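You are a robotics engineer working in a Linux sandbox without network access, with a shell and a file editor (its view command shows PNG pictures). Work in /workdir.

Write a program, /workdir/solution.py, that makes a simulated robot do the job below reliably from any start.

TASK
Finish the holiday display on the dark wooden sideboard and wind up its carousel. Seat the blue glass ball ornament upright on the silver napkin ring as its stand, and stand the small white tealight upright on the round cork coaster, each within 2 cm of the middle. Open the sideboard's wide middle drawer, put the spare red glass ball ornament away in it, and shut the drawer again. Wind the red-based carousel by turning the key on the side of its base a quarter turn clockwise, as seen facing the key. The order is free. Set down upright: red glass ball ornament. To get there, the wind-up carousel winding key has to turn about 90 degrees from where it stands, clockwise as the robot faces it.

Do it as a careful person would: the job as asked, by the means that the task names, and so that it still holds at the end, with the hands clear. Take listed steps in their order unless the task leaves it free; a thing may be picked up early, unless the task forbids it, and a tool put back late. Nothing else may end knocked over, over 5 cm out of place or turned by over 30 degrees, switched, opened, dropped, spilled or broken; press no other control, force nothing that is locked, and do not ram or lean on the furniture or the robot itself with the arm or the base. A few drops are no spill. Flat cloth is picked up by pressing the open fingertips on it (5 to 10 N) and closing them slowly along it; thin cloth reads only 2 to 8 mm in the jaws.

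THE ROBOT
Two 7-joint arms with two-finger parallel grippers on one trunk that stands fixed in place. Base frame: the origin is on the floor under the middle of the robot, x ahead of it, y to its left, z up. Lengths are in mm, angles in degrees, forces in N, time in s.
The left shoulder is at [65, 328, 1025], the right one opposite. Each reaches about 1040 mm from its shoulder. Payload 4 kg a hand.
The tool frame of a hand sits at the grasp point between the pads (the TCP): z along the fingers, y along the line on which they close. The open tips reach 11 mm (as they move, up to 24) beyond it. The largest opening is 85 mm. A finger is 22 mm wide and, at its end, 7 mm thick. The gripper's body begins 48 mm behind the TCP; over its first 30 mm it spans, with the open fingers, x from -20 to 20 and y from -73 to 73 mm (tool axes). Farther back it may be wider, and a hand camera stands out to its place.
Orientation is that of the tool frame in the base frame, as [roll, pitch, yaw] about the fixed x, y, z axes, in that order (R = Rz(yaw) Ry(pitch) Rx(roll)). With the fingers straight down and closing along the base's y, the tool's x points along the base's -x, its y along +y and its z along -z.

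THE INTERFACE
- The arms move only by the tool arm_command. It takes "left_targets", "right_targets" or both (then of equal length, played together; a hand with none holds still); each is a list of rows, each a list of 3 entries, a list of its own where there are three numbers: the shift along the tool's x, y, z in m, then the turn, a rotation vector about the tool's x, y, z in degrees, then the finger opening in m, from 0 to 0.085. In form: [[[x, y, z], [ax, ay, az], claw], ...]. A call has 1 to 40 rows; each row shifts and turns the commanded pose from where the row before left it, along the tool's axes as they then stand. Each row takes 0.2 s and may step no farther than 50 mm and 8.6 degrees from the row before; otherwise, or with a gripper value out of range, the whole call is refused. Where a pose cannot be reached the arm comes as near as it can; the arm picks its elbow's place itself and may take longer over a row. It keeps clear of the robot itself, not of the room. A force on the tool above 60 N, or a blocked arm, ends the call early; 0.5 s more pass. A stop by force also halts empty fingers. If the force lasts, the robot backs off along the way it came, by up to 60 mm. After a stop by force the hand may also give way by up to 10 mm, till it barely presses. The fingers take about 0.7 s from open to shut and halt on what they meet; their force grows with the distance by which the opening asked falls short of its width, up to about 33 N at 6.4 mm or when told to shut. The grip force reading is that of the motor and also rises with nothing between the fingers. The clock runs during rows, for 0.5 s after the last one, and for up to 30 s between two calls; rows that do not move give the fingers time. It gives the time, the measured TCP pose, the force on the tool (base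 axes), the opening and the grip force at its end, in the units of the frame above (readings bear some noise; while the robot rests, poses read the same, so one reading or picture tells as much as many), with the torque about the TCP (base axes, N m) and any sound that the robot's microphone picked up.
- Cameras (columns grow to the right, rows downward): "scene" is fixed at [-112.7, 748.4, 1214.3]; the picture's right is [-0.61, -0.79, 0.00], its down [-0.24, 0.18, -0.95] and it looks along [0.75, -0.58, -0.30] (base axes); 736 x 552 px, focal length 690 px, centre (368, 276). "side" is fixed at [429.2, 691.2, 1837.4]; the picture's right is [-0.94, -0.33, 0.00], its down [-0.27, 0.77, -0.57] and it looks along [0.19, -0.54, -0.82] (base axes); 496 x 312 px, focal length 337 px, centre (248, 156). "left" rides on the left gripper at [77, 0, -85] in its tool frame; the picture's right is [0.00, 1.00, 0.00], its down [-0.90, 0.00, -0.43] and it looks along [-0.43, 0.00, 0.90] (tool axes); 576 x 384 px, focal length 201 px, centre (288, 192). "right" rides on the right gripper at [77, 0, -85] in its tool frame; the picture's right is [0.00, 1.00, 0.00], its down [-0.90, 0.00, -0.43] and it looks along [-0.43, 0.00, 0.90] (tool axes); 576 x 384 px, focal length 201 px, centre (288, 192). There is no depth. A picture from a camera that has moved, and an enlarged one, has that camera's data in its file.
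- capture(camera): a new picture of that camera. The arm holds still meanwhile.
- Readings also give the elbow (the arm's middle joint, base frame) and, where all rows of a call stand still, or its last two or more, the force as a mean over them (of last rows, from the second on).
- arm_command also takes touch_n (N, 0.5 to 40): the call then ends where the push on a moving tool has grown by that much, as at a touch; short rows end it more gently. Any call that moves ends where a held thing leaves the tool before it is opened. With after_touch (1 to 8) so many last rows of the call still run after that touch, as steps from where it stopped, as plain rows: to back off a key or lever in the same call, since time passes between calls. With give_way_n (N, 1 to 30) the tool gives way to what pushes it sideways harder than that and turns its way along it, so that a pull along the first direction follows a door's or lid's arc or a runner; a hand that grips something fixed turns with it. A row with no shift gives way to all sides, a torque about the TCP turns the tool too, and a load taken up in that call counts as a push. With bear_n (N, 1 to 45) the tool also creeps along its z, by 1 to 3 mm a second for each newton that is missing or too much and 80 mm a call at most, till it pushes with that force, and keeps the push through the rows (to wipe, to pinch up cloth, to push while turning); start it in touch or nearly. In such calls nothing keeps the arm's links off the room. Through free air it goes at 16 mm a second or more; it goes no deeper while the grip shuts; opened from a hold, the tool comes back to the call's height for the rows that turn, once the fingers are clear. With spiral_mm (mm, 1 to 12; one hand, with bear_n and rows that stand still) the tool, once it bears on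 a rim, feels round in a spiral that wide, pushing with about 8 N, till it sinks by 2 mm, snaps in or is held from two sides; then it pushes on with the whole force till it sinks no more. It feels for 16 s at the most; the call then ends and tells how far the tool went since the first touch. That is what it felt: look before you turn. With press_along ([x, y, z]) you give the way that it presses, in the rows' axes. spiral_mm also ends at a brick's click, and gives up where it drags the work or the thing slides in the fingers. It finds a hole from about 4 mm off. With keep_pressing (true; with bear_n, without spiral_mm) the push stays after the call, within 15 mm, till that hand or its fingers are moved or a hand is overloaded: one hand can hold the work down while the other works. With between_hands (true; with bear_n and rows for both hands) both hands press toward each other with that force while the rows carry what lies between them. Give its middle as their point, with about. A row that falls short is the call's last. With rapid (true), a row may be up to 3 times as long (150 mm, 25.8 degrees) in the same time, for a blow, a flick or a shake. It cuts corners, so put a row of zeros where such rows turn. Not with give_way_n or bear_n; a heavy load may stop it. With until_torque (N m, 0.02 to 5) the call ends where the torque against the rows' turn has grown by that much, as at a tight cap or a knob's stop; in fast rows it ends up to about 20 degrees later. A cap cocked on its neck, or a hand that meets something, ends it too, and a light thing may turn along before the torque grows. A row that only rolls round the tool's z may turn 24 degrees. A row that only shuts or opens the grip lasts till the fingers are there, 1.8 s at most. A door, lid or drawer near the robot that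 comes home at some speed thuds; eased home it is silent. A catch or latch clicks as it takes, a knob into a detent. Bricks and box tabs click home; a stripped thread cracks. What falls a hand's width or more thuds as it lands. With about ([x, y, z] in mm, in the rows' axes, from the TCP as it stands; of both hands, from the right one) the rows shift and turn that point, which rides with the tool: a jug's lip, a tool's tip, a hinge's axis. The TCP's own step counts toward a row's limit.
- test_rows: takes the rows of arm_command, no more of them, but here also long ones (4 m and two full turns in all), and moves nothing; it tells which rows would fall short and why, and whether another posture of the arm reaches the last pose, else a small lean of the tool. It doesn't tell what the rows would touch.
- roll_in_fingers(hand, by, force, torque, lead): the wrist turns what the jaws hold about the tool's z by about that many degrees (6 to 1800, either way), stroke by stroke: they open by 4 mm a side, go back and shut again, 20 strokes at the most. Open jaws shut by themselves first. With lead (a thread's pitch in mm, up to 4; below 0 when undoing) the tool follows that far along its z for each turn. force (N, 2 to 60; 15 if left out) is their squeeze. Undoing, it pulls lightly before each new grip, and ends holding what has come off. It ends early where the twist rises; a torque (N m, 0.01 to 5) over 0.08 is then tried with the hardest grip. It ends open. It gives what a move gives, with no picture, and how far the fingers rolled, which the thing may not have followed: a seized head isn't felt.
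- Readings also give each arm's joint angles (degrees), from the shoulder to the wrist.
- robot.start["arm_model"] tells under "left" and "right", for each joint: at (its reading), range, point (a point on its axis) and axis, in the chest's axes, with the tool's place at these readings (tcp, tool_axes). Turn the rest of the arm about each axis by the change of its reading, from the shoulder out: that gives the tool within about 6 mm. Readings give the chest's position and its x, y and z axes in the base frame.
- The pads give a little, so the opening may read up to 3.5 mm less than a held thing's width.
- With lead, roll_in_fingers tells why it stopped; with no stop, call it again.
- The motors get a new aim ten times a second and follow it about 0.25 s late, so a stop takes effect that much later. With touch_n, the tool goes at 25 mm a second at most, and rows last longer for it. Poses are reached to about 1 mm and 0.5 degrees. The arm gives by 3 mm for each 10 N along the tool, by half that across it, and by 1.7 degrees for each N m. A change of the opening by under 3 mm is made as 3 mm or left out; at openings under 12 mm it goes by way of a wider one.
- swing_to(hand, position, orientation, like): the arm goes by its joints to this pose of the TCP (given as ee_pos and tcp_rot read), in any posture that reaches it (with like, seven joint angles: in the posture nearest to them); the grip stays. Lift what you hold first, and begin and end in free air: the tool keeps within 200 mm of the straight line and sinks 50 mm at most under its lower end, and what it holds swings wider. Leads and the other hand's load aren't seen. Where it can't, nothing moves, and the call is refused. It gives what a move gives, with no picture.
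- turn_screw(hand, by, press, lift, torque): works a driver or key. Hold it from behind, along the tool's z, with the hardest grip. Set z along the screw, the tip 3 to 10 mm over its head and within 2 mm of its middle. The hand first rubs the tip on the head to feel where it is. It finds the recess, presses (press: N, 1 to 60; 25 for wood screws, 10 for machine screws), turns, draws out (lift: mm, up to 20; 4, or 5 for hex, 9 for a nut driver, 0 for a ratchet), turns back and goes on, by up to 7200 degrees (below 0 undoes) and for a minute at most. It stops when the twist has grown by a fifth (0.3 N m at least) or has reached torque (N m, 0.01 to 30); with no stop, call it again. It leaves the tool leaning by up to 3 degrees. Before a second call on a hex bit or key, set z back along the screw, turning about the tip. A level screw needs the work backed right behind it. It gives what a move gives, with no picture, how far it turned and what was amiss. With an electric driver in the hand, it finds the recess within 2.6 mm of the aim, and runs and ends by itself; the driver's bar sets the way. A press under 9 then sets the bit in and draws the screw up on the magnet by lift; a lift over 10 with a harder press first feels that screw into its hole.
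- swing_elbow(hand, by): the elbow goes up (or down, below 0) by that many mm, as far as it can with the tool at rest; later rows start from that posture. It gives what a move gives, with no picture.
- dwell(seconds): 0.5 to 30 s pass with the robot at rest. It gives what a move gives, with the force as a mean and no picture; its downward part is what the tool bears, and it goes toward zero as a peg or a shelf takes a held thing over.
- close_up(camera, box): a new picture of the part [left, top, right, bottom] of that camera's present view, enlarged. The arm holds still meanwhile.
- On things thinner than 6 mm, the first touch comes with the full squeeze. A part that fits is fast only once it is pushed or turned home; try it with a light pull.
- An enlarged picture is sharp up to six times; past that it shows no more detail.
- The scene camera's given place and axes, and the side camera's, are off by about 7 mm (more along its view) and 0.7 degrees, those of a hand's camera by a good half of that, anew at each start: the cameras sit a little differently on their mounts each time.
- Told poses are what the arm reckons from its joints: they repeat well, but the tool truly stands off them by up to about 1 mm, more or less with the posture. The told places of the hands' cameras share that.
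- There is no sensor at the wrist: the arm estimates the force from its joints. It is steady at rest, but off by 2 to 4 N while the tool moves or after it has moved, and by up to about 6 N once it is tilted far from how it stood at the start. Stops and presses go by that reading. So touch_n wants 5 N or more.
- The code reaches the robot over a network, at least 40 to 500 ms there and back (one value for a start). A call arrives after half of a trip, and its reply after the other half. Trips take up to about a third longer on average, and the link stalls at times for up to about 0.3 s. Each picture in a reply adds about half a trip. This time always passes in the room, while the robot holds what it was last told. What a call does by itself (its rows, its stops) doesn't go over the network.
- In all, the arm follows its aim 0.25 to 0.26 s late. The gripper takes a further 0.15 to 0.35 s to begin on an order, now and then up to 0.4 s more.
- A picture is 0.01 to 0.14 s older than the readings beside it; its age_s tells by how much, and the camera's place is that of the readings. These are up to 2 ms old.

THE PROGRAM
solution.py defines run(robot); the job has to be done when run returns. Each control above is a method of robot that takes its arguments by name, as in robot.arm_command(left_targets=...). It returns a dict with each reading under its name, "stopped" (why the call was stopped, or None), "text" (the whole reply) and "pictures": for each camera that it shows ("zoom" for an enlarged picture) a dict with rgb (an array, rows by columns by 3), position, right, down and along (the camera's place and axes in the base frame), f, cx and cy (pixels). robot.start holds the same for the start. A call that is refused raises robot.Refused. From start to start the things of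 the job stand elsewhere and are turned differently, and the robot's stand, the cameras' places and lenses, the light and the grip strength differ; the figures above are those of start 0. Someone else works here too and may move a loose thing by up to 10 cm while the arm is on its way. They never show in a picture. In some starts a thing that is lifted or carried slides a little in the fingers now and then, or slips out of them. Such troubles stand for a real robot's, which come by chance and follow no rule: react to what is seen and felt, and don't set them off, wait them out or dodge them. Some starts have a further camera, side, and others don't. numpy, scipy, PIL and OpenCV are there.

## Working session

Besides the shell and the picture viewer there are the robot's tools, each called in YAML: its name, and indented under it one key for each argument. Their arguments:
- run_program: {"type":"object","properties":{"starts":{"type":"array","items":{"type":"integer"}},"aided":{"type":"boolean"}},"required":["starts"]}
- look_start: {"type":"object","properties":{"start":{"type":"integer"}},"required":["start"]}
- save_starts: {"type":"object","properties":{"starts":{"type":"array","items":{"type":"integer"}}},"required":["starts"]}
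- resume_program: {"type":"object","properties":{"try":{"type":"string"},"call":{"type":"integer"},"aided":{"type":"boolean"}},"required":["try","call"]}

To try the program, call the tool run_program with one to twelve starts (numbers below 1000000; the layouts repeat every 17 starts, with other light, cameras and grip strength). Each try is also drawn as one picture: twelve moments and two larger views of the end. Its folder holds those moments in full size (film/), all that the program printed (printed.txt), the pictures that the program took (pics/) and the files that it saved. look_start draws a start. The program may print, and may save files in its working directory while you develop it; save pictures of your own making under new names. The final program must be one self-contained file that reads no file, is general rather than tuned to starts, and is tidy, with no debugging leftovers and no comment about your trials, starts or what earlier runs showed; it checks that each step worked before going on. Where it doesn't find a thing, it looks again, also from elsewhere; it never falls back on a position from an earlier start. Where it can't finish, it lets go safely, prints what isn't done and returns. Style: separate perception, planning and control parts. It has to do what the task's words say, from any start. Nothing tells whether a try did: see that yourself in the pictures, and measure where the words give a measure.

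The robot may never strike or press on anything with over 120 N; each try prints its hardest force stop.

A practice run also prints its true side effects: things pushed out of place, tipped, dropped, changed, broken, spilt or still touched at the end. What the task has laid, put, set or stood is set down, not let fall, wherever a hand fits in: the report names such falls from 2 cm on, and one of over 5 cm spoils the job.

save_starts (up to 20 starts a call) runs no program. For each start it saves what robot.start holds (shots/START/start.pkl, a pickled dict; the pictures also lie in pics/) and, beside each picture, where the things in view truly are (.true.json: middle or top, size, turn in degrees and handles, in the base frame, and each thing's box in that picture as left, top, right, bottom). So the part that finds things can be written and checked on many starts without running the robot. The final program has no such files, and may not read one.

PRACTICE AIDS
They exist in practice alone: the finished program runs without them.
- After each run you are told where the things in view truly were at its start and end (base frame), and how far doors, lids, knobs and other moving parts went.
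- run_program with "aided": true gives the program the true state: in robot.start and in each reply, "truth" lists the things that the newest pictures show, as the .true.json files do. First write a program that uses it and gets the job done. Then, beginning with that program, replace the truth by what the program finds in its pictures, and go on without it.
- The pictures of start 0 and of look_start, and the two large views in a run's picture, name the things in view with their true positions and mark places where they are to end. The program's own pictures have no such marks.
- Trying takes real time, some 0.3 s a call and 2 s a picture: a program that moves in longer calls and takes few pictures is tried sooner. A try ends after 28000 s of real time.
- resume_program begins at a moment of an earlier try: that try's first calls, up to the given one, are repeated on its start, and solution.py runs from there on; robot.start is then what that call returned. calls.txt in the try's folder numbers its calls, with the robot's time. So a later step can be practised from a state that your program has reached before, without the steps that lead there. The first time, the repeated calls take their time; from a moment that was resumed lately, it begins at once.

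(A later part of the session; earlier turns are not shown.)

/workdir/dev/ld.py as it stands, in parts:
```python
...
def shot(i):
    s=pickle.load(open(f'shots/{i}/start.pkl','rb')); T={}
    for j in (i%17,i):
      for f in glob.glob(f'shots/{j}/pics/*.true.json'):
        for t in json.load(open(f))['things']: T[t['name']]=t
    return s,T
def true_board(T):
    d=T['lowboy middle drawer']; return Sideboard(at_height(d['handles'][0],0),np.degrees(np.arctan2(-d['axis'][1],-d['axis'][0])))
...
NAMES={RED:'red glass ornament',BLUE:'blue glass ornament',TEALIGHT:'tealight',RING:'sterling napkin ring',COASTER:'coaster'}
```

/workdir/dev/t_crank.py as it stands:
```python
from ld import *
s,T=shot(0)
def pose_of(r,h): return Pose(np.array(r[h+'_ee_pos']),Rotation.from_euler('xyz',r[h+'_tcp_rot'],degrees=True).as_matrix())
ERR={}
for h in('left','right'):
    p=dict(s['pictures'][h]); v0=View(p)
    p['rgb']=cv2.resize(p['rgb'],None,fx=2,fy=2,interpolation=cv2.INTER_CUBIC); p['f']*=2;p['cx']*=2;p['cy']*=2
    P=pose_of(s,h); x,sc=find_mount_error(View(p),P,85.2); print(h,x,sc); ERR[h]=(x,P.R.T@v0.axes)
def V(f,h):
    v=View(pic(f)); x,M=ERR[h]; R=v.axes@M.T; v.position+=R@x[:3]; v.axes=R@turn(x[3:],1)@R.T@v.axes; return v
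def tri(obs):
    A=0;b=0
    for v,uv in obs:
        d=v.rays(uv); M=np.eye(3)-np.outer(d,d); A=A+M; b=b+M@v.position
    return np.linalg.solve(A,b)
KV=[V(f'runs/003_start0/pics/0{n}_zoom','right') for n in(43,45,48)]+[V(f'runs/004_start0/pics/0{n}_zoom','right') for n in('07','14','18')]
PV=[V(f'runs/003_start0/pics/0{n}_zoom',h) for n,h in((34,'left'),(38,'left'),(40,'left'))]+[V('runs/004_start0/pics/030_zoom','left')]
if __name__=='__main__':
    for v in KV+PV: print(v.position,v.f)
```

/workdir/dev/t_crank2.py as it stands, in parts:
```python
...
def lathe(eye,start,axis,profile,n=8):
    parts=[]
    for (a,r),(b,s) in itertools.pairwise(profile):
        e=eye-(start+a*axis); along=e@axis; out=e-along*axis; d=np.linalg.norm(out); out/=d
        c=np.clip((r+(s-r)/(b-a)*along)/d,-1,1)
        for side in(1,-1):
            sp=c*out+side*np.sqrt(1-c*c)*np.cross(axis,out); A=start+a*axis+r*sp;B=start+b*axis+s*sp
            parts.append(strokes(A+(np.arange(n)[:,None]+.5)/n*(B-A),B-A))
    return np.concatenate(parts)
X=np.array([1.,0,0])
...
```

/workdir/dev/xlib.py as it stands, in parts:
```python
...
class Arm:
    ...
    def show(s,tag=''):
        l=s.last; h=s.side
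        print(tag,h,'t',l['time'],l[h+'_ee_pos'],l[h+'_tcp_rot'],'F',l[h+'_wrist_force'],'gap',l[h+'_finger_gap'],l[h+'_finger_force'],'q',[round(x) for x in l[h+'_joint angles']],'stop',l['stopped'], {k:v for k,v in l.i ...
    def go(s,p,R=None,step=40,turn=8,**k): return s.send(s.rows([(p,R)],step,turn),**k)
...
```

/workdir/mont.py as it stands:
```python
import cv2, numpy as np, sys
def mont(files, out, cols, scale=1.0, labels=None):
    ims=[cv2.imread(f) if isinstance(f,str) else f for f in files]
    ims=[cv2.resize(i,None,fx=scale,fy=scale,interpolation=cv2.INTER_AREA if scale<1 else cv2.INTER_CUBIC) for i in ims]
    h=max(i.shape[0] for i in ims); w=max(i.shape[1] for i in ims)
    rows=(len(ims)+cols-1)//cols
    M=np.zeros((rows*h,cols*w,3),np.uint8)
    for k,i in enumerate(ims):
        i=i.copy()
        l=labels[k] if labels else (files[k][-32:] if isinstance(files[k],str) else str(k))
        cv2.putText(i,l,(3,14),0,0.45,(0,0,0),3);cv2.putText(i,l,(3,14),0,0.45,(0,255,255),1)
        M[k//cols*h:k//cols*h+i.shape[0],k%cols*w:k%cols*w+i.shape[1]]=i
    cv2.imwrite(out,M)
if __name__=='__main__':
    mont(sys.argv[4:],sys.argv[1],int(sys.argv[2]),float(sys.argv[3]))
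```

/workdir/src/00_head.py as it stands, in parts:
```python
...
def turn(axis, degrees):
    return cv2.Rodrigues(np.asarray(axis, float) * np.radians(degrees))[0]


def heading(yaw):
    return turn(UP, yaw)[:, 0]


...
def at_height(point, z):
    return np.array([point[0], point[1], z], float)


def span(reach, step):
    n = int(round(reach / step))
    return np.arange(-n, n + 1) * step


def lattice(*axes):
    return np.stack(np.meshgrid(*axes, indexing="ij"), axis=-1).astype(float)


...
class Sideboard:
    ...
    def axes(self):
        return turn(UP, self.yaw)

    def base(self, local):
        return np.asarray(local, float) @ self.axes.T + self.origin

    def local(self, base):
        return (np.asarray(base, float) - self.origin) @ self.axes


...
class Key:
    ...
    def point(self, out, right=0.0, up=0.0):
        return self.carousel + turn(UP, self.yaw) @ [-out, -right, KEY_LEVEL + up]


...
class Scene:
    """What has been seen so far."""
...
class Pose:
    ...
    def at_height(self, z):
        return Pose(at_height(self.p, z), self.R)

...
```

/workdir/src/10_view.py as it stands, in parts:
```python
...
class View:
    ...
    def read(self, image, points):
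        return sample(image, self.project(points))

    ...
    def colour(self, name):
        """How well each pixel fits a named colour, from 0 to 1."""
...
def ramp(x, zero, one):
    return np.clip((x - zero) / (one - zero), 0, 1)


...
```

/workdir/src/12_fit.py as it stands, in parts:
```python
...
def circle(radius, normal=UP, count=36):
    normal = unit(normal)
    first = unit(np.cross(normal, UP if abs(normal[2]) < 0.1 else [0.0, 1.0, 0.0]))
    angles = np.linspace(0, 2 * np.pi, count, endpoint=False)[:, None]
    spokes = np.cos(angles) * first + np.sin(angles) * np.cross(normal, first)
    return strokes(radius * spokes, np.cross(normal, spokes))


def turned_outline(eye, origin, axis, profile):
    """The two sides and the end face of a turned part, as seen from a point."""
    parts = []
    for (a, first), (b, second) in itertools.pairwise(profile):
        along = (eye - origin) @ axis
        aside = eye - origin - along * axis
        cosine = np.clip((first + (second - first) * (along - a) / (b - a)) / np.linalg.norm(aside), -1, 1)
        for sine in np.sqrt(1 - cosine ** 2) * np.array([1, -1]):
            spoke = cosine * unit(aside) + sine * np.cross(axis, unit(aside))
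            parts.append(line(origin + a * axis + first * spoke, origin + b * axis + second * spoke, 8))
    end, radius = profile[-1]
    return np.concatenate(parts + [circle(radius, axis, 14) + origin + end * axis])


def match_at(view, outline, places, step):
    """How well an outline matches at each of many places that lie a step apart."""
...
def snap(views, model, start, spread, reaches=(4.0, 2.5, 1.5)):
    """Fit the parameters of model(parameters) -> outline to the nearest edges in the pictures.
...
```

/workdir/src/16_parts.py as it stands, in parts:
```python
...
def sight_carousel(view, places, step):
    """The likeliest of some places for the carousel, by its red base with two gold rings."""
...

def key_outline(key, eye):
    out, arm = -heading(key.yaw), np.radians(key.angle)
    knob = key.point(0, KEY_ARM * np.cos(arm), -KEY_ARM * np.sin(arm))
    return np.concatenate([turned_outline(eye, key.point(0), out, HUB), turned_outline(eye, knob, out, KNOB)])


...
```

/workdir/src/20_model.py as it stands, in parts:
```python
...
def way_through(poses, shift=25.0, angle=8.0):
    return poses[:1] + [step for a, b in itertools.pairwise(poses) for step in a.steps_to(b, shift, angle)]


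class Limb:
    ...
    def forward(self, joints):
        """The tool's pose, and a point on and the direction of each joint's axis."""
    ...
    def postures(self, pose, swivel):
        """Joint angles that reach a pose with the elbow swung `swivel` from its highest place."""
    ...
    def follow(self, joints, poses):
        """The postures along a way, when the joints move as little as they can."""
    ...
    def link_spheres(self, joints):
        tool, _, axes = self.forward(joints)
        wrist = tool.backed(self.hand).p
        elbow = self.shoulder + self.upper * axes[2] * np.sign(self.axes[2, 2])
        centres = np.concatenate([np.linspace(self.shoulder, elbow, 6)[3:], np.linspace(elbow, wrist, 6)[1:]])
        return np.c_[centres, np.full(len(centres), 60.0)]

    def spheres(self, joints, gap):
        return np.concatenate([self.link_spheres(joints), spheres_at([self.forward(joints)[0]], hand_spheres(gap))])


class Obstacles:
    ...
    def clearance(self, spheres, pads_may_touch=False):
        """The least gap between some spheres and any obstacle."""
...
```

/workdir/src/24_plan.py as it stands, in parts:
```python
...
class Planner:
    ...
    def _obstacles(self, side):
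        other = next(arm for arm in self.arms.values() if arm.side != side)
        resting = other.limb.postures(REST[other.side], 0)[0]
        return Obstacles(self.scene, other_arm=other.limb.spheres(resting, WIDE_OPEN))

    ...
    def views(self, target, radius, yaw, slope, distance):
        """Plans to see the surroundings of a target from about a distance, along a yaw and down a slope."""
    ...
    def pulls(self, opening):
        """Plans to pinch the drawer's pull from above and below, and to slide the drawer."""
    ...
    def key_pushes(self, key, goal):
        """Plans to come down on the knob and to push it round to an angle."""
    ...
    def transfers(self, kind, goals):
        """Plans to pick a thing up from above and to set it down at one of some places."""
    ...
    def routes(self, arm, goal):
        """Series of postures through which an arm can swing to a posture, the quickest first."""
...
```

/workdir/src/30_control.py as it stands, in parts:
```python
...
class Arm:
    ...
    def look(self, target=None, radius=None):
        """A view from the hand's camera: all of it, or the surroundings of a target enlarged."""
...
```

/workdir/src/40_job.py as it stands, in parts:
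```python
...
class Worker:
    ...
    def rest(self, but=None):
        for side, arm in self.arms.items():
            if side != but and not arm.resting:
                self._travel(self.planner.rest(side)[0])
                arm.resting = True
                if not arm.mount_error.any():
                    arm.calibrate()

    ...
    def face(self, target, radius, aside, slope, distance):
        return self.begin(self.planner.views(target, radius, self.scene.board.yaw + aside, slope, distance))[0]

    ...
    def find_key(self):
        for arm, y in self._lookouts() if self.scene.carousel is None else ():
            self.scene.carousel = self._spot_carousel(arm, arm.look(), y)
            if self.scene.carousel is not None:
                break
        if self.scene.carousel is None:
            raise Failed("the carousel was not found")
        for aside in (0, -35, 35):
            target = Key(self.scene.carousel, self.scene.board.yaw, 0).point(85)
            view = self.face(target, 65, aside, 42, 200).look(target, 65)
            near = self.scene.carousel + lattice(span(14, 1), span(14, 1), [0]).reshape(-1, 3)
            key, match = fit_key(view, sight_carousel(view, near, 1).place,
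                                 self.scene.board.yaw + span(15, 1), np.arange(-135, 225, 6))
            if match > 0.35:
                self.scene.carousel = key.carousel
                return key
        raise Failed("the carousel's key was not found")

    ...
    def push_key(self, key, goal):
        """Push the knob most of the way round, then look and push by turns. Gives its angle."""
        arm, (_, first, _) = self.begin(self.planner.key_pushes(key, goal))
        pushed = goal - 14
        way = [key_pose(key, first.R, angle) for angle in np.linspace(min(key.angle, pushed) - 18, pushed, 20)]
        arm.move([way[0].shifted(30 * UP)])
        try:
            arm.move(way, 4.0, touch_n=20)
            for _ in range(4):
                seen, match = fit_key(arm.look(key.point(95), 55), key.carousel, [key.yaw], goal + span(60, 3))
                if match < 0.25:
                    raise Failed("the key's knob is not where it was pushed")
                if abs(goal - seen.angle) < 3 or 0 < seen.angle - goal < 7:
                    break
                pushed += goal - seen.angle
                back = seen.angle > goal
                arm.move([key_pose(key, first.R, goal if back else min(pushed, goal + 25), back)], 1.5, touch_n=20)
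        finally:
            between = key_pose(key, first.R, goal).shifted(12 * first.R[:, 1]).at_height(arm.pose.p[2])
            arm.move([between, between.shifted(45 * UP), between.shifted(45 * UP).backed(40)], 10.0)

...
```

```bash
cd /workdir && python3 - <<'E'
s=open('src/16_parts.py').read()
a=s.index("def key_outline")
s=s[:a]+'''def hub_outline(key, eye):
    out = -heading(key.yaw)
    rims = np.concatenate([circle(radius, out, 40) + distance * out for distance, radius in HUB])
    return np.concatenate([turned_outline(eye, key.point(0), out, HUB), rims[rims[:, 0, 2] > 2] + key.point(0)])


def knob_outline(key, eye):
    out, arm = -heading(key.yaw), np.radians(key.angle)
    axis_point = key.point(0, KEY_ARM * np.cos(arm), -KEY_ARM * np.sin(arm))
    end_face = circle(KNOB[-1][1], out, 16) + axis_point + KNOB[-1][0] * out
    return np.concatenate([turned_outline(eye, axis_point, out, KNOB), end_face])


def fit_key(view, near, reach, angles):
    """The key that fits a picture best, within reach of a guess and at about one of some angles."""
    def model(parameters):
        key = Key(at_height(parameters, TOP), near.yaw, parameters[2])
        return np.concatenate([hub_outline(key, view.position), knob_outline(key, view.position)])

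    shifts = lattice(span(reach, 1.0), span(reach, 1.0), [0]).reshape(-1, 3)
    hub_top = np.array([near.point(out, right, 7) for out in (73, 77) for right in (-5, 0, 5)])
    brassy = ramp(view.read(view.colour("gilt"), hub_top + shifts[:, None]).mean(axis=1), -0.2, 0.4)
    hubs = brassy * match_at(view, hub_outline(near, view.position), shifts, 1.0)
    likely = np.argsort(-hubs)[:60]
    knobs = np.array([match_at(view, knob_outline(Key(near.carousel, near.yaw, angle), view.position),
                               shifts[likely], 1.0) for angle in angles])
    turned, shifted = np.unravel_index(np.argmax(knobs + hubs[likely]), knobs.shape)
    start = [*(near.carousel + shifts[likely[shifted]])[:2], angles[turned]]
    found, match = snap([view], model, start, np.array([2.0, 2.0, 10.0]))
    return Key(at_height(found, TOP), near.yaw, found[2]), match


'''
open('src/16_parts.py','w').write(s)
s=open('src/12_fit.py').read()
s=s.replace('''    end, radius = profile[-1]
    return np.concatenate(parts + [circle(radius, axis, 14) + origin + end * axis])''','''    return np.concatenate(parts)''').replace("The two sides and the end face of a turned part","The two sides of a turned part")
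open('src/12_fit.py','w').write(s)
s=open('src/40_job.py').read()
s=s.replace('''        for aside in (0, -35, 35):
            target = Key(self.scene.carousel, self.scene.board.yaw, 0).point(85)
            view = self.face(target, 65, aside, 42, 200).look(target, 65)
            near = self.scene.carousel + lattice(span(14, 1), span(14, 1), [0]).reshape(-1, 3)
            key, match = fit_key(view, sight_carousel(view, near, 1).place,
                                 self.scene.board.yaw + span(15, 1), np.arange(-135, 225, 6))
''','''        guess = Key(self.scene.carousel, self.scene.board.yaw, 0)
        for aside in (0, -35, 35):
            view = self.face(guess.point(95), 55, aside, 45, 200).look(guess.point(95), 55)
            key, match = fit_key(view, guess, 22, np.arange(-135, 225, 4))
''').replace("key.carousel, [key.yaw], goal + span(60, 3))","key, 4, goal + span(60, 3))")
open('src/40_job.py','w').write(s)
E
cat > dev/t_key.py <<'E'
from t_crank import *
for v in KV:
    t=time.time(); print(fit_key(v,Key(np.array([830,-110,TOP]),0,0),22,np.arange(-135,225,4)),time.time()-t)
E
python3 dev/t_key.py | sed 's/np.float[0-9]*//g;s/array//g'
cat > dev/t_plan.py <<'E'
from ld import *
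class Fake:
    Refused=KeyError
    def __init__(s,start): s.start=start
def desc(pl,b):
    if not pl: return 'NONE'
    p=pl[0]; e=lambda P:(Rotation.from_matrix(b.axes.T@P.R@turn(UP,180)).as_euler('ZYZ',degrees=True)*[1,-1,1]+[0,180,0]).round().astype(int)
    return f"{p.side[0]} c{p.cost:.1f} {e(p.poses[0])}"+(f"{e(p.poses[-1])}" if len(p.poses)==6 else '')+f" q{p.posture.round().astype(int)}"
for i in map(int,sys.argv[1:]):
    s,T=shot(i); b=true_board(T); r=Fake(s); arms={h:Arm(r,h) for h in('left','right')}
    sc=Scene(b); P=Planner(sc,arms); print('==',i,b.origin)
    def go(tag,f):
        t=time.time(); pl=f(); t=time.time()-t
        if not pl: print(tag,'NONE'); return
        p=pl[0]; a=arms[p.side]
        for o in arms.values():
            if o is not a and not o.resting and tag!='rest': go('rest',lambda:P.rest(o.side))
        t2=time.time(); ro=next(P.routes(a,p.posture),None); t2=time.time()-t2
        q=a.limb.follow(p.posture,way_through(p.poses))
        if tag!='rest' or ro is None or len(ro)>2: print(f'{tag:7s}',desc(pl,b),'route',None if ro is None else len(ro),'dq',round(np.abs(p.posture-a.joints).max()),'q6min',round(np.abs(q[:,5]).min()),f'{t:.1f}+{t2:.1f}s')
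        a.reading={**a.reading,p.side+'_joint angles':q[-1]}; a.resting=tag=='rest'; a.gap=p.gap
    go('rest',lambda:P.rest('left')); go('rest',lambda:P.rest('right'))
    go('vpull',lambda:P.views(b.base(PULL),60,b.yaw,38,210))
    y=b.local(np.zeros(3))[1]+190
    over=lambda:go('over',lambda:P.views(b.base([190,y,TOP]),200,b.yaw,60,420))
    over()
    sc.places={k:at_height(T[n]['centre'],TOP+k.level) for k,n in NAMES.items()}; sc.carousel=b.base([135,-495,TOP]); sc.clutter=b.base(lattice([300.],span(500,10),np.arange(860,1000,10)).reshape(-1,3))
    key=Key(sc.carousel,b.yaw,0)
    go('vkey',lambda:P.views(key.point(95),55,b.yaw,45,200)); go('key',lambda:P.key_pushes(key,90))
    a=arms['right']; a.reading['right_joint angles']=a.limb.follow(a.joints,[a.limb.forward(a.joints)[0].shifted(z*UP) for z in(20,40,70)])[-1]
    go('open',lambda:P.pulls(240)); sc.opening=240
    go('vpull',lambda:P.views(b.base(PULL-[240,0,0]),60,b.yaw,38,210))
    go('vdraw',lambda:P.views(b.base([-108,0,723]),90,b.yaw,85,400)); over()
    go('red',lambda:P.transfers(RED,[b.base([x,y,723+29.5]) for x in(-90,-105) for y in(-160,-180)])); del sc.places[RED]
    go('shut',lambda:P.pulls(0)); sc.opening=0
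    go('tea',lambda:P.transfers(TEALIGHT,[at_height(sc.places[COASTER],TOP+21)])); sc.places[TEALIGHT]=at_height(sc.places[COASTER],TOP+21)
    go('blue',lambda:P.transfers(BLUE,[at_height(sc.places[RING],TOP+55.5)]))
E
python3 dev/t_plan.py 0 9 8 2
```

```text
left [ 4.  -2.4 -0.6  0.5 -0.  -0.1] 0.8161371361334467
right [ 1.9  0.2  2.8 -0.1  0.1  0.2] 0.8319320800330946
(Key(carousel=([ 820.1, -122.2,  860. ]), yaw=0, angle=(4.303924739991051)), 0.45926408689317033) 0.16981840133666992
(Key(carousel=([ 819.2, -121.1,  860. ]), yaw=0, angle=(-0.3414743534995404)), 0.49499485999047244) 0.17186188697814941
(Key(carousel=([ 815.9, -121.7,  860. ]), yaw=0, angle=(0.509606338450158)), 0.2970704835835838) 0.17981696128845215
(Key(carousel=([ 817.6, -122.2,  860. ]), yaw=0, angle=(-21.424426803994816)), 0.3024661397828353) 0.19439697265625
(Key(carousel=([ 817.8, -121.8,  860. ]), yaw=0, angle=(47.72186581255341)), 0.40641749848752196) 0.16730093955993652
(Key(carousel=([ 819.8, -121.6,  860. ]), yaw=0, angle=(92.99834643201594)), 0.37857582868907563) 0.16717839241027832
== 0 [685. 375.   0.]
vpull   r c2.1 [15 60  0] q[ 69  76   0  55 -93 -44  61] route None dq 121 q6min 44 0.1+0.3s
rest    r c0.6 [ 0 30  0] q[-15 -15   0  89  -8  77  15] route None dq 121 q6min 77 0.0+0.2s
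over    l c0.9 [ 0 36  0] q[ 19  18   0  85  16  44 -27] route 1 dq 61 q6min 44 0.1+0.1s
vkey    l c0.3 [ 0 42  0] q[ 55  44   0  81  54  42 -92] route 1 dq 66 q6min 42 0.1+0.1s
key     l c0.0 [ 0 48  0] q[ 51  43   0  75  58  43 -89] route 1 dq 5 q6min 36 0.1+0.1s
open    l c1.4 [-30  81 -95] q[-39  76   0 109  69 -83 -90] route 2 dq 119 q6min 79 0.3+0.3s
vpull   r c3.7 [15 30  0] q[ 81  59   0  59  35  53 -85] route None dq 98 q6min 53 0.3+0.2s
rest    r c0.5 [ 0 30  0] q[-15 -15   0  89  -8  77  15] route None dq 99 q6min 77 0.0+0.1s
vdraw   l c1.2 [ 0 12  0] q[  47   18   70  103  156  -61 -149] route 1 dq 82 q6min 60 0.1+0.1s
over    l c0.7 [-15  36   0] q[  40   22   52   86  141  -49 -143] route 1 dq 19 q6min 49 0.1+0.1s
red     l c2.0 [-30  40   0][-70  40   0] q[   2   48    0   60  151  -39 -135] route 1 dq 53 q6min 22 1.0+0.1s
shut NONE
tea     l c9.2 [-10  35   0][-10  35   0] q[  16   40   34   80  129  -39 -131] route 2 dq 61 q6min 22 0.6+0.2s
blue    l c2.3 [ 0 40  0][ 0 40  0] q[ 22  51   0  55  23  39 -36] route 1 dq 112 q6min 24 0.6+0.2s
== 9 [ 750. -219.    0.]
vpull   l c1.1 [ 0 48  0] q[ 34  57   0  94  26 -20 -17] route 2 dq 100 q6min 20 0.1+0.1s
over    l c1.0 [ 0 48  0] q[ 54  40   0  65  14  28 -18] route 1 dq 48 q6min 28 0.1+0.1s
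vkey    l c0.7 [ 0 60  0] q[ 81  65   0  48  70  33 -87] route 1 dq 69 q6min 33 0.1+0.1s
rest    l c0.6 [45 30  0] q[-35 -11   0  86 -17  80  34] route None dq 121 q6min 80 0.0+0.3s
key     r c4.8 [ 0 33  0] q[ 71 -17  80 130  61  39 -77] route 1 dq 93 q6min 29 0.1+0.1s
open    r c0.9 [  0  80 -90] q[ 42  80   0  71  88  80 -61] route 3 dq 109 q6min 75 0.3+0.4s
vpull   r c0.4 [ 0 48  0] q[  65   65    0   70   47   73 -136] route 1 dq 77 q6min 73 0.1+0.2s
vdraw   r c0.3 [ 0 24  0] q[ 36  39   0  62  24  77 -86] route 1 dq 50 q6min 77 0.1+0.2s
over    r c0.1 [ 0 36  0] q[ 18  17   0  86  36  64 -75] route 1 dq 24 q6min 64 0.1+0.1s
red     r c3.9 [60 30  0][-40  30   0] q[ -2  47   0  57 -11  48  23] route 1 dq 98 q6min 37 1.2+0.1s
shut    r c0.7 [  0  80 -90] q[ 65  83   0  61  68  93 -56] route 2 dq 76 q6min 69 0.3+0.2s
tea     r c9.2 [20 45  0][ 0 45  0] q[ 16  52   0  57  43  43 -66] route 2 dq 40 q6min 26 0.8+0.2s
blue    r c1.9 [ 0 40  0][ 0 40  0] q[ -5  33   0  90  48  34 -75] route 1 dq 31 q6min 23 0.7+0.1s
== 8 [635. 325.   0.]
vpull   r c2.0 [ 0 48  0] q[  73   75    0   43   56   60 -102] route None dq 118 q6min 60 0.1+0.2s
over    r c0.7 [ 0 42  0] q[ 59  44   0  48  38  68 -68] route 1 dq 35 q6min 68 0.1+0.1s
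vkey    r c0.4 [ 0 42  0] q[  31   21    0  128  107   21 -132] route 1 dq 80 q6min 21 0.1+0.1s
key     r c0.0 [ 0 51  0] q[  31   21    0  122  112   25 -135] route 1 dq 6 q6min 25 0.1+0.1s
open    r c1.9 [ 32  73 -80] q[ 61  72   0  85 144  53 -86] route 3 dq 46 q6min 45 1.2+0.4s
vpull   r c2.6 [ 0 30  0] q[  86   62    0   53   33   66 -100] route 2 dq 92 q6min 66 0.1+0.1s
rest    r c0.6 [ 0 30  0] q[-15 -15   0  89  -8  77  15] route None dq 115 q6min 77 0.0+0.1s
vdraw   l c0.8 [ 0 12  0] q[  1   2   0 111   0  55  -1] route 1 dq 37 q6min 55 0.1+0.1s
over    l c0.2 [ 0 36  0] q[ 21  11   0  93  18  43 -31] route 1 dq 30 q6min 43 0.1+0.1s
red     l c2.3 [-30  40   0][-70  40   0] q[  12   42   33   81  112  -48 -100] route None dq 94 q6min 42 1.1+0.6s
shut NONE
tea     l c15.1 [ 0 55  0][-10  55   0] q[  24   58   55   74   78  -32 -110] route 1 dq 49 q6min 30 0.6+0.1s
blue    l c2.1 [ 0 40  0][ 0 40  0] q[ 33  36   0  84  42  32 -64] route 2 dq 62 q6min 21 0.6+0.2s
== 2 [735. 275.   0.]
vpull   l c1.5 [ 0 42  0] q[ 10  43   0 130 -11 -35   2] route 1 dq 115 q6min 35 0.1+0.1s
over    l c0.4 [ 0 36  0] q[ 17  24   0  75  14  47 -23] route 1 dq 82 q6min 47 0.1+0.1s
vkey    l c0.4 [ 0 60  0] q[  58   61    0   57   73   50 -103] route 1 dq 80 q6min 50 0.1+0.1s
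key     r c1.3 [ 0 54  0] q[ 18  29   0 113 -47 -20  34] route 1 dq 97 q6min 20 0.1+0.1s
open    r c0.9 [ 20  81 -87] q[ 56  81   0  70 -43 -58 106] route 3 dq 69 q6min 49 0.3+0.3s
vpull   r c0.7 [ 0 42  0] q[  82   62    0   68 -127  -57   65] route 1 dq 72 q6min 57 0.1+0.2s
rest    r c0.7 [ 0 30  0] q[-15 -15   0  89  -8  77  15] route None dq 134 q6min 77 0.0+0.2s
vdraw   l c0.8 [ 0 12  0] q[ 8 15  0 94  2 58 -9] route 1 dq 43 q6min 58 0.1+0.1s
over    l c0.1 [ 0 36  0] q[ 17  24   0  75  14  47 -23] route 1 dq 19 q6min 47 0.1+0.1s
red     l c3.7 [-20  50   0][-80  50   0] q[ 12  61   0  41 -13  29  17] route 1 dq 40 q6min 20 1.1+0.1s
shut    r c2.7 [21 71 97] q[ 79  68   0  95 116  63  98] route 2 dq 124 q6min 35 1.4+0.1s
rest    r c0.7 [ 0 30  0] q[-15 -15   0  89  -8  77  15] route None dq 136 q6min 77 0.0+0.2s
tea     l c10.2 [ 0 40  0][ 0 40  0] q[  7  49   0  59   8  32 -12] route 1 dq 60 q6min 22 0.7+0.1s
blue    l c6.3 [-20  60   0][-10  60   0] q[ 12  73 -47  31  71  28 -31] route 2 dq 60 q6min 20 0.6+0.1s
```

```bash
cd /workdir && cat > dev/t_dbg.py <<'E'
from ld import *
class Fake:
    def __init__(s,start): s.start=start
s,T=shot(0); b=true_board(T); r=Fake(s); arms={h:Arm(r,h) for h in('left','right')}
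sc=Scene(b); P=Planner(sc,arms)
a=arms['right']; ob=P._obstacles('right')
for q in np.linspace([-15,-15,0,89,-8,77,15],[69,76,0,55,-93,-44,61],9): print(a.limb.forward(q)[0].p,round(ob.clearance(a.limb.spheres(q,85))))
for i in(0,8,4):
  s,T=shot(i); sc.board=true_board(T); sc.opening=240; P._complete=lambda d,count=0:d; ob={h:P._obstacles(h) for h in arms}
  D=P.pulls(0); print(i,len(D))
  for d in D[:4]+[d for d in D if d.side=='left'][:2]:
    a=arms[d.side]; q=a.limb.postures(d.poses[0],0)
    if q: L=a.limb.link_spheres(q[0]); print(d.side,round(d.cost,1),d.poses[0].R[:,2]*10,q[0],'wrist',L[-1],'elbow',L[2],[round(ob[d.side].clearance(l[None])) for l in L])
E
python3 dev/t_dbg.py; python3 mont.py tmp/a.png 2 1.2 start0/pics/000_side.png start0/pics/000_right.png shots/15/pics/000_left.png shots/9/pics/000_side.png
```

```text
[ 401.7 -376.7 1249.9] 180
[ 533.2 -278.5 1260.2] 192
[ 633.8 -157.6 1261.3] 174
[ 702.6  -29.8 1244.3] 135
[ 739.6   93.9 1200.7] 90
[ 743.3  204.1 1125.5] 14
[ 711.1  290.5 1020.6] -6
[643.8 341.3 895.6] 24
[548.5 346.3 766.1] 50
0 76
left 0.8 [ 8.5 -5.  -1.5] [-77.3  82.9   0.  129.8 -79.7  73.2 117.5] wrist [115.7 571.7 811.8  60. ] elbow [ 151.9  737.4 1076.7   60. ] [274, 330, 345, 314, 260, 198, 137, 78]
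left 0.8 [ 8.5 -5.  -1.5] [-77.3  82.9   0.  129.8 -79.7  73.2 -62.5] wrist [115.7 571.7 812.   60. ] elbow [ 151.9  737.4 1076.7   60. ] [274, 330, 345, 314, 260, 198, 137, 78]
right 1.3 [ 8.5  5.  -1.5] [ 83.9  78.2   0.   83.4 122.8  70.8 -79.5] wrist [113.9 178.1 812.3  60. ] elbow [ 104.    79.7 1110.6   60. ] [-8, 11, 30, 1, 3, 5, 7, 9]
right 1.3 [ 8.5  5.  -1.5] [ 83.9  78.2   0.   83.4 122.7  70.8 100.5] wrist [113.9 178.1 812.3  60. ] elbow [ 104.    79.7 1110.6   60. ] [-8, 11, 30, 1, 3, 5, 7, 9]
left 0.8 [ 8.5 -5.  -1.5] [-77.3  82.9   0.  129.8 -79.7  73.2 117.5] wrist [115.7 571.7 811.8  60. ] elbow [ 151.9  737.4 1076.7   60. ] [274, 330, 345, 314, 260, 198, 137, 78]
left 0.8 [ 8.5 -5.  -1.5] [-77.3  82.9   0.  129.8 -79.7  73.2 -62.5] wrist [115.7 571.7 812.   60. ] elbow [ 151.9  737.4 1076.7   60. ] [274, 330, 345, 314, 260, 198, 137, 78]
8 70
left 1.3 [ 7.5 -6.4 -1.3] [-80.5  83.5   0.  128.5 -67.   67.5 113.1] wrist [103.  578.  805.3  60. ] elbow [ 129.4  742.4 1072.1   60. ] [275, 321, 338, 301, 259, 198, 138, 79]
left 1.3 [ 7.5 -6.4 -1.3] [-80.5  83.5   0.  128.5 -67.   67.5 -66.9] wrist [103.  577.9 805.4  60. ] elbow [ 129.4  742.4 1072.1   60. ] [275, 321, 338, 301, 259, 198, 138, 80]
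right 1.4 [ 8.4  5.  -2.2] [ 88.8  72.6   0.   97.  119.6  71.7 -88.4] wrist [ 68.9 128.  841.2  60. ] elbow [  68.5   71.7 1150.4   60. ] [5, 31, 56, -5, -36, -36, -36, -36]
right 1.4 [ 8.4  5.  -2.2] [ 88.8  72.6   0.   97.  119.6  71.7  91.6] wrist [ 68.9 128.  841.2  60. ] elbow [  68.5   71.7 1150.4   60. ] [5, 31, 56, -5, -36, -36, -36, -36]
left 1.3 [ 7.5 -6.4 -1.3] [-80.5  83.5   0.  128.5 -67.   67.5 113.1] wrist [103.  578.  805.3  60. ] elbow [ 129.4  742.4 1072.1   60. ] [275, 321, 338, 301, 259, 198, 138, 79]
left 1.3 [ 7.5 -6.4 -1.3] [-80.5  83.5   0.  128.5 -67.   67.5 -66.9] wrist [103.  577.9 805.4  60. ] elbow [ 129.4  742.4 1072.1   60. ] [275, 321, 338, 301, 259, 198, 138, 80]
4 70
right 1.4 [ 8.4  5.  -2.2] [ 88.6  71.9   0.  106.6 121.9  76.3 -96.4] wrist [ 68.9  78.  841.3  60. ] elbow [  69.5   70.  1155.4   60. ] [8, 35, 61, -1, -36, -36, -36, -36]
right 1.4 [ 8.4  5.  -2.2] [ 88.6  71.9   0.  106.6 121.9  76.3  83.7] wrist [ 68.9  78.1 841.3  60. ] elbow [  69.5   70.  1155.4   60. ] [8, 35, 61, -1, -36, -36, -36, -36]
left 1.5 [ 7.5  6.4 -1.3] [ 82.3  79.3   0.  119.7  60.9  72.5  79.8] wrist [100.4  22.1 805.6  60. ] elbow [ 115.2  -79.5 1102.8   60. ] [-5, 13, 31, 7, 4, 1, -2, -5]
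right 1.5 [ 7.5  6.4 -1.3] [  83.2   77.6    0.   112.7  137.7   90.  -103.5] wrist [101.1  22.  805.8  60. ] elbow [ 108.5   78.3 1114.9   60. ] [-4, 16, 36, 2, 1, -1, -2, -4]
left 1.5 [ 7.5  6.4 -1.3] [ 82.3  79.3   0.  119.7  60.9  72.5  79.8] wrist [100.4  22.1 805.6  60. ] elbow [ 115.2  -79.5 1102.8   60. ] [-5, 13, 31, 7, 4, 1, -2, -5]
left 1.5 [ 7.5  6.4 -1.3] [  82.3   79.3    0.   119.7   60.9   72.5 -100.2] wrist [100.4  22.1 805.7  60. ] elbow [ 115.2  -79.5 1102.8   60. ] [-5, 13, 31, 7, 4, 1, -2, -5]
```

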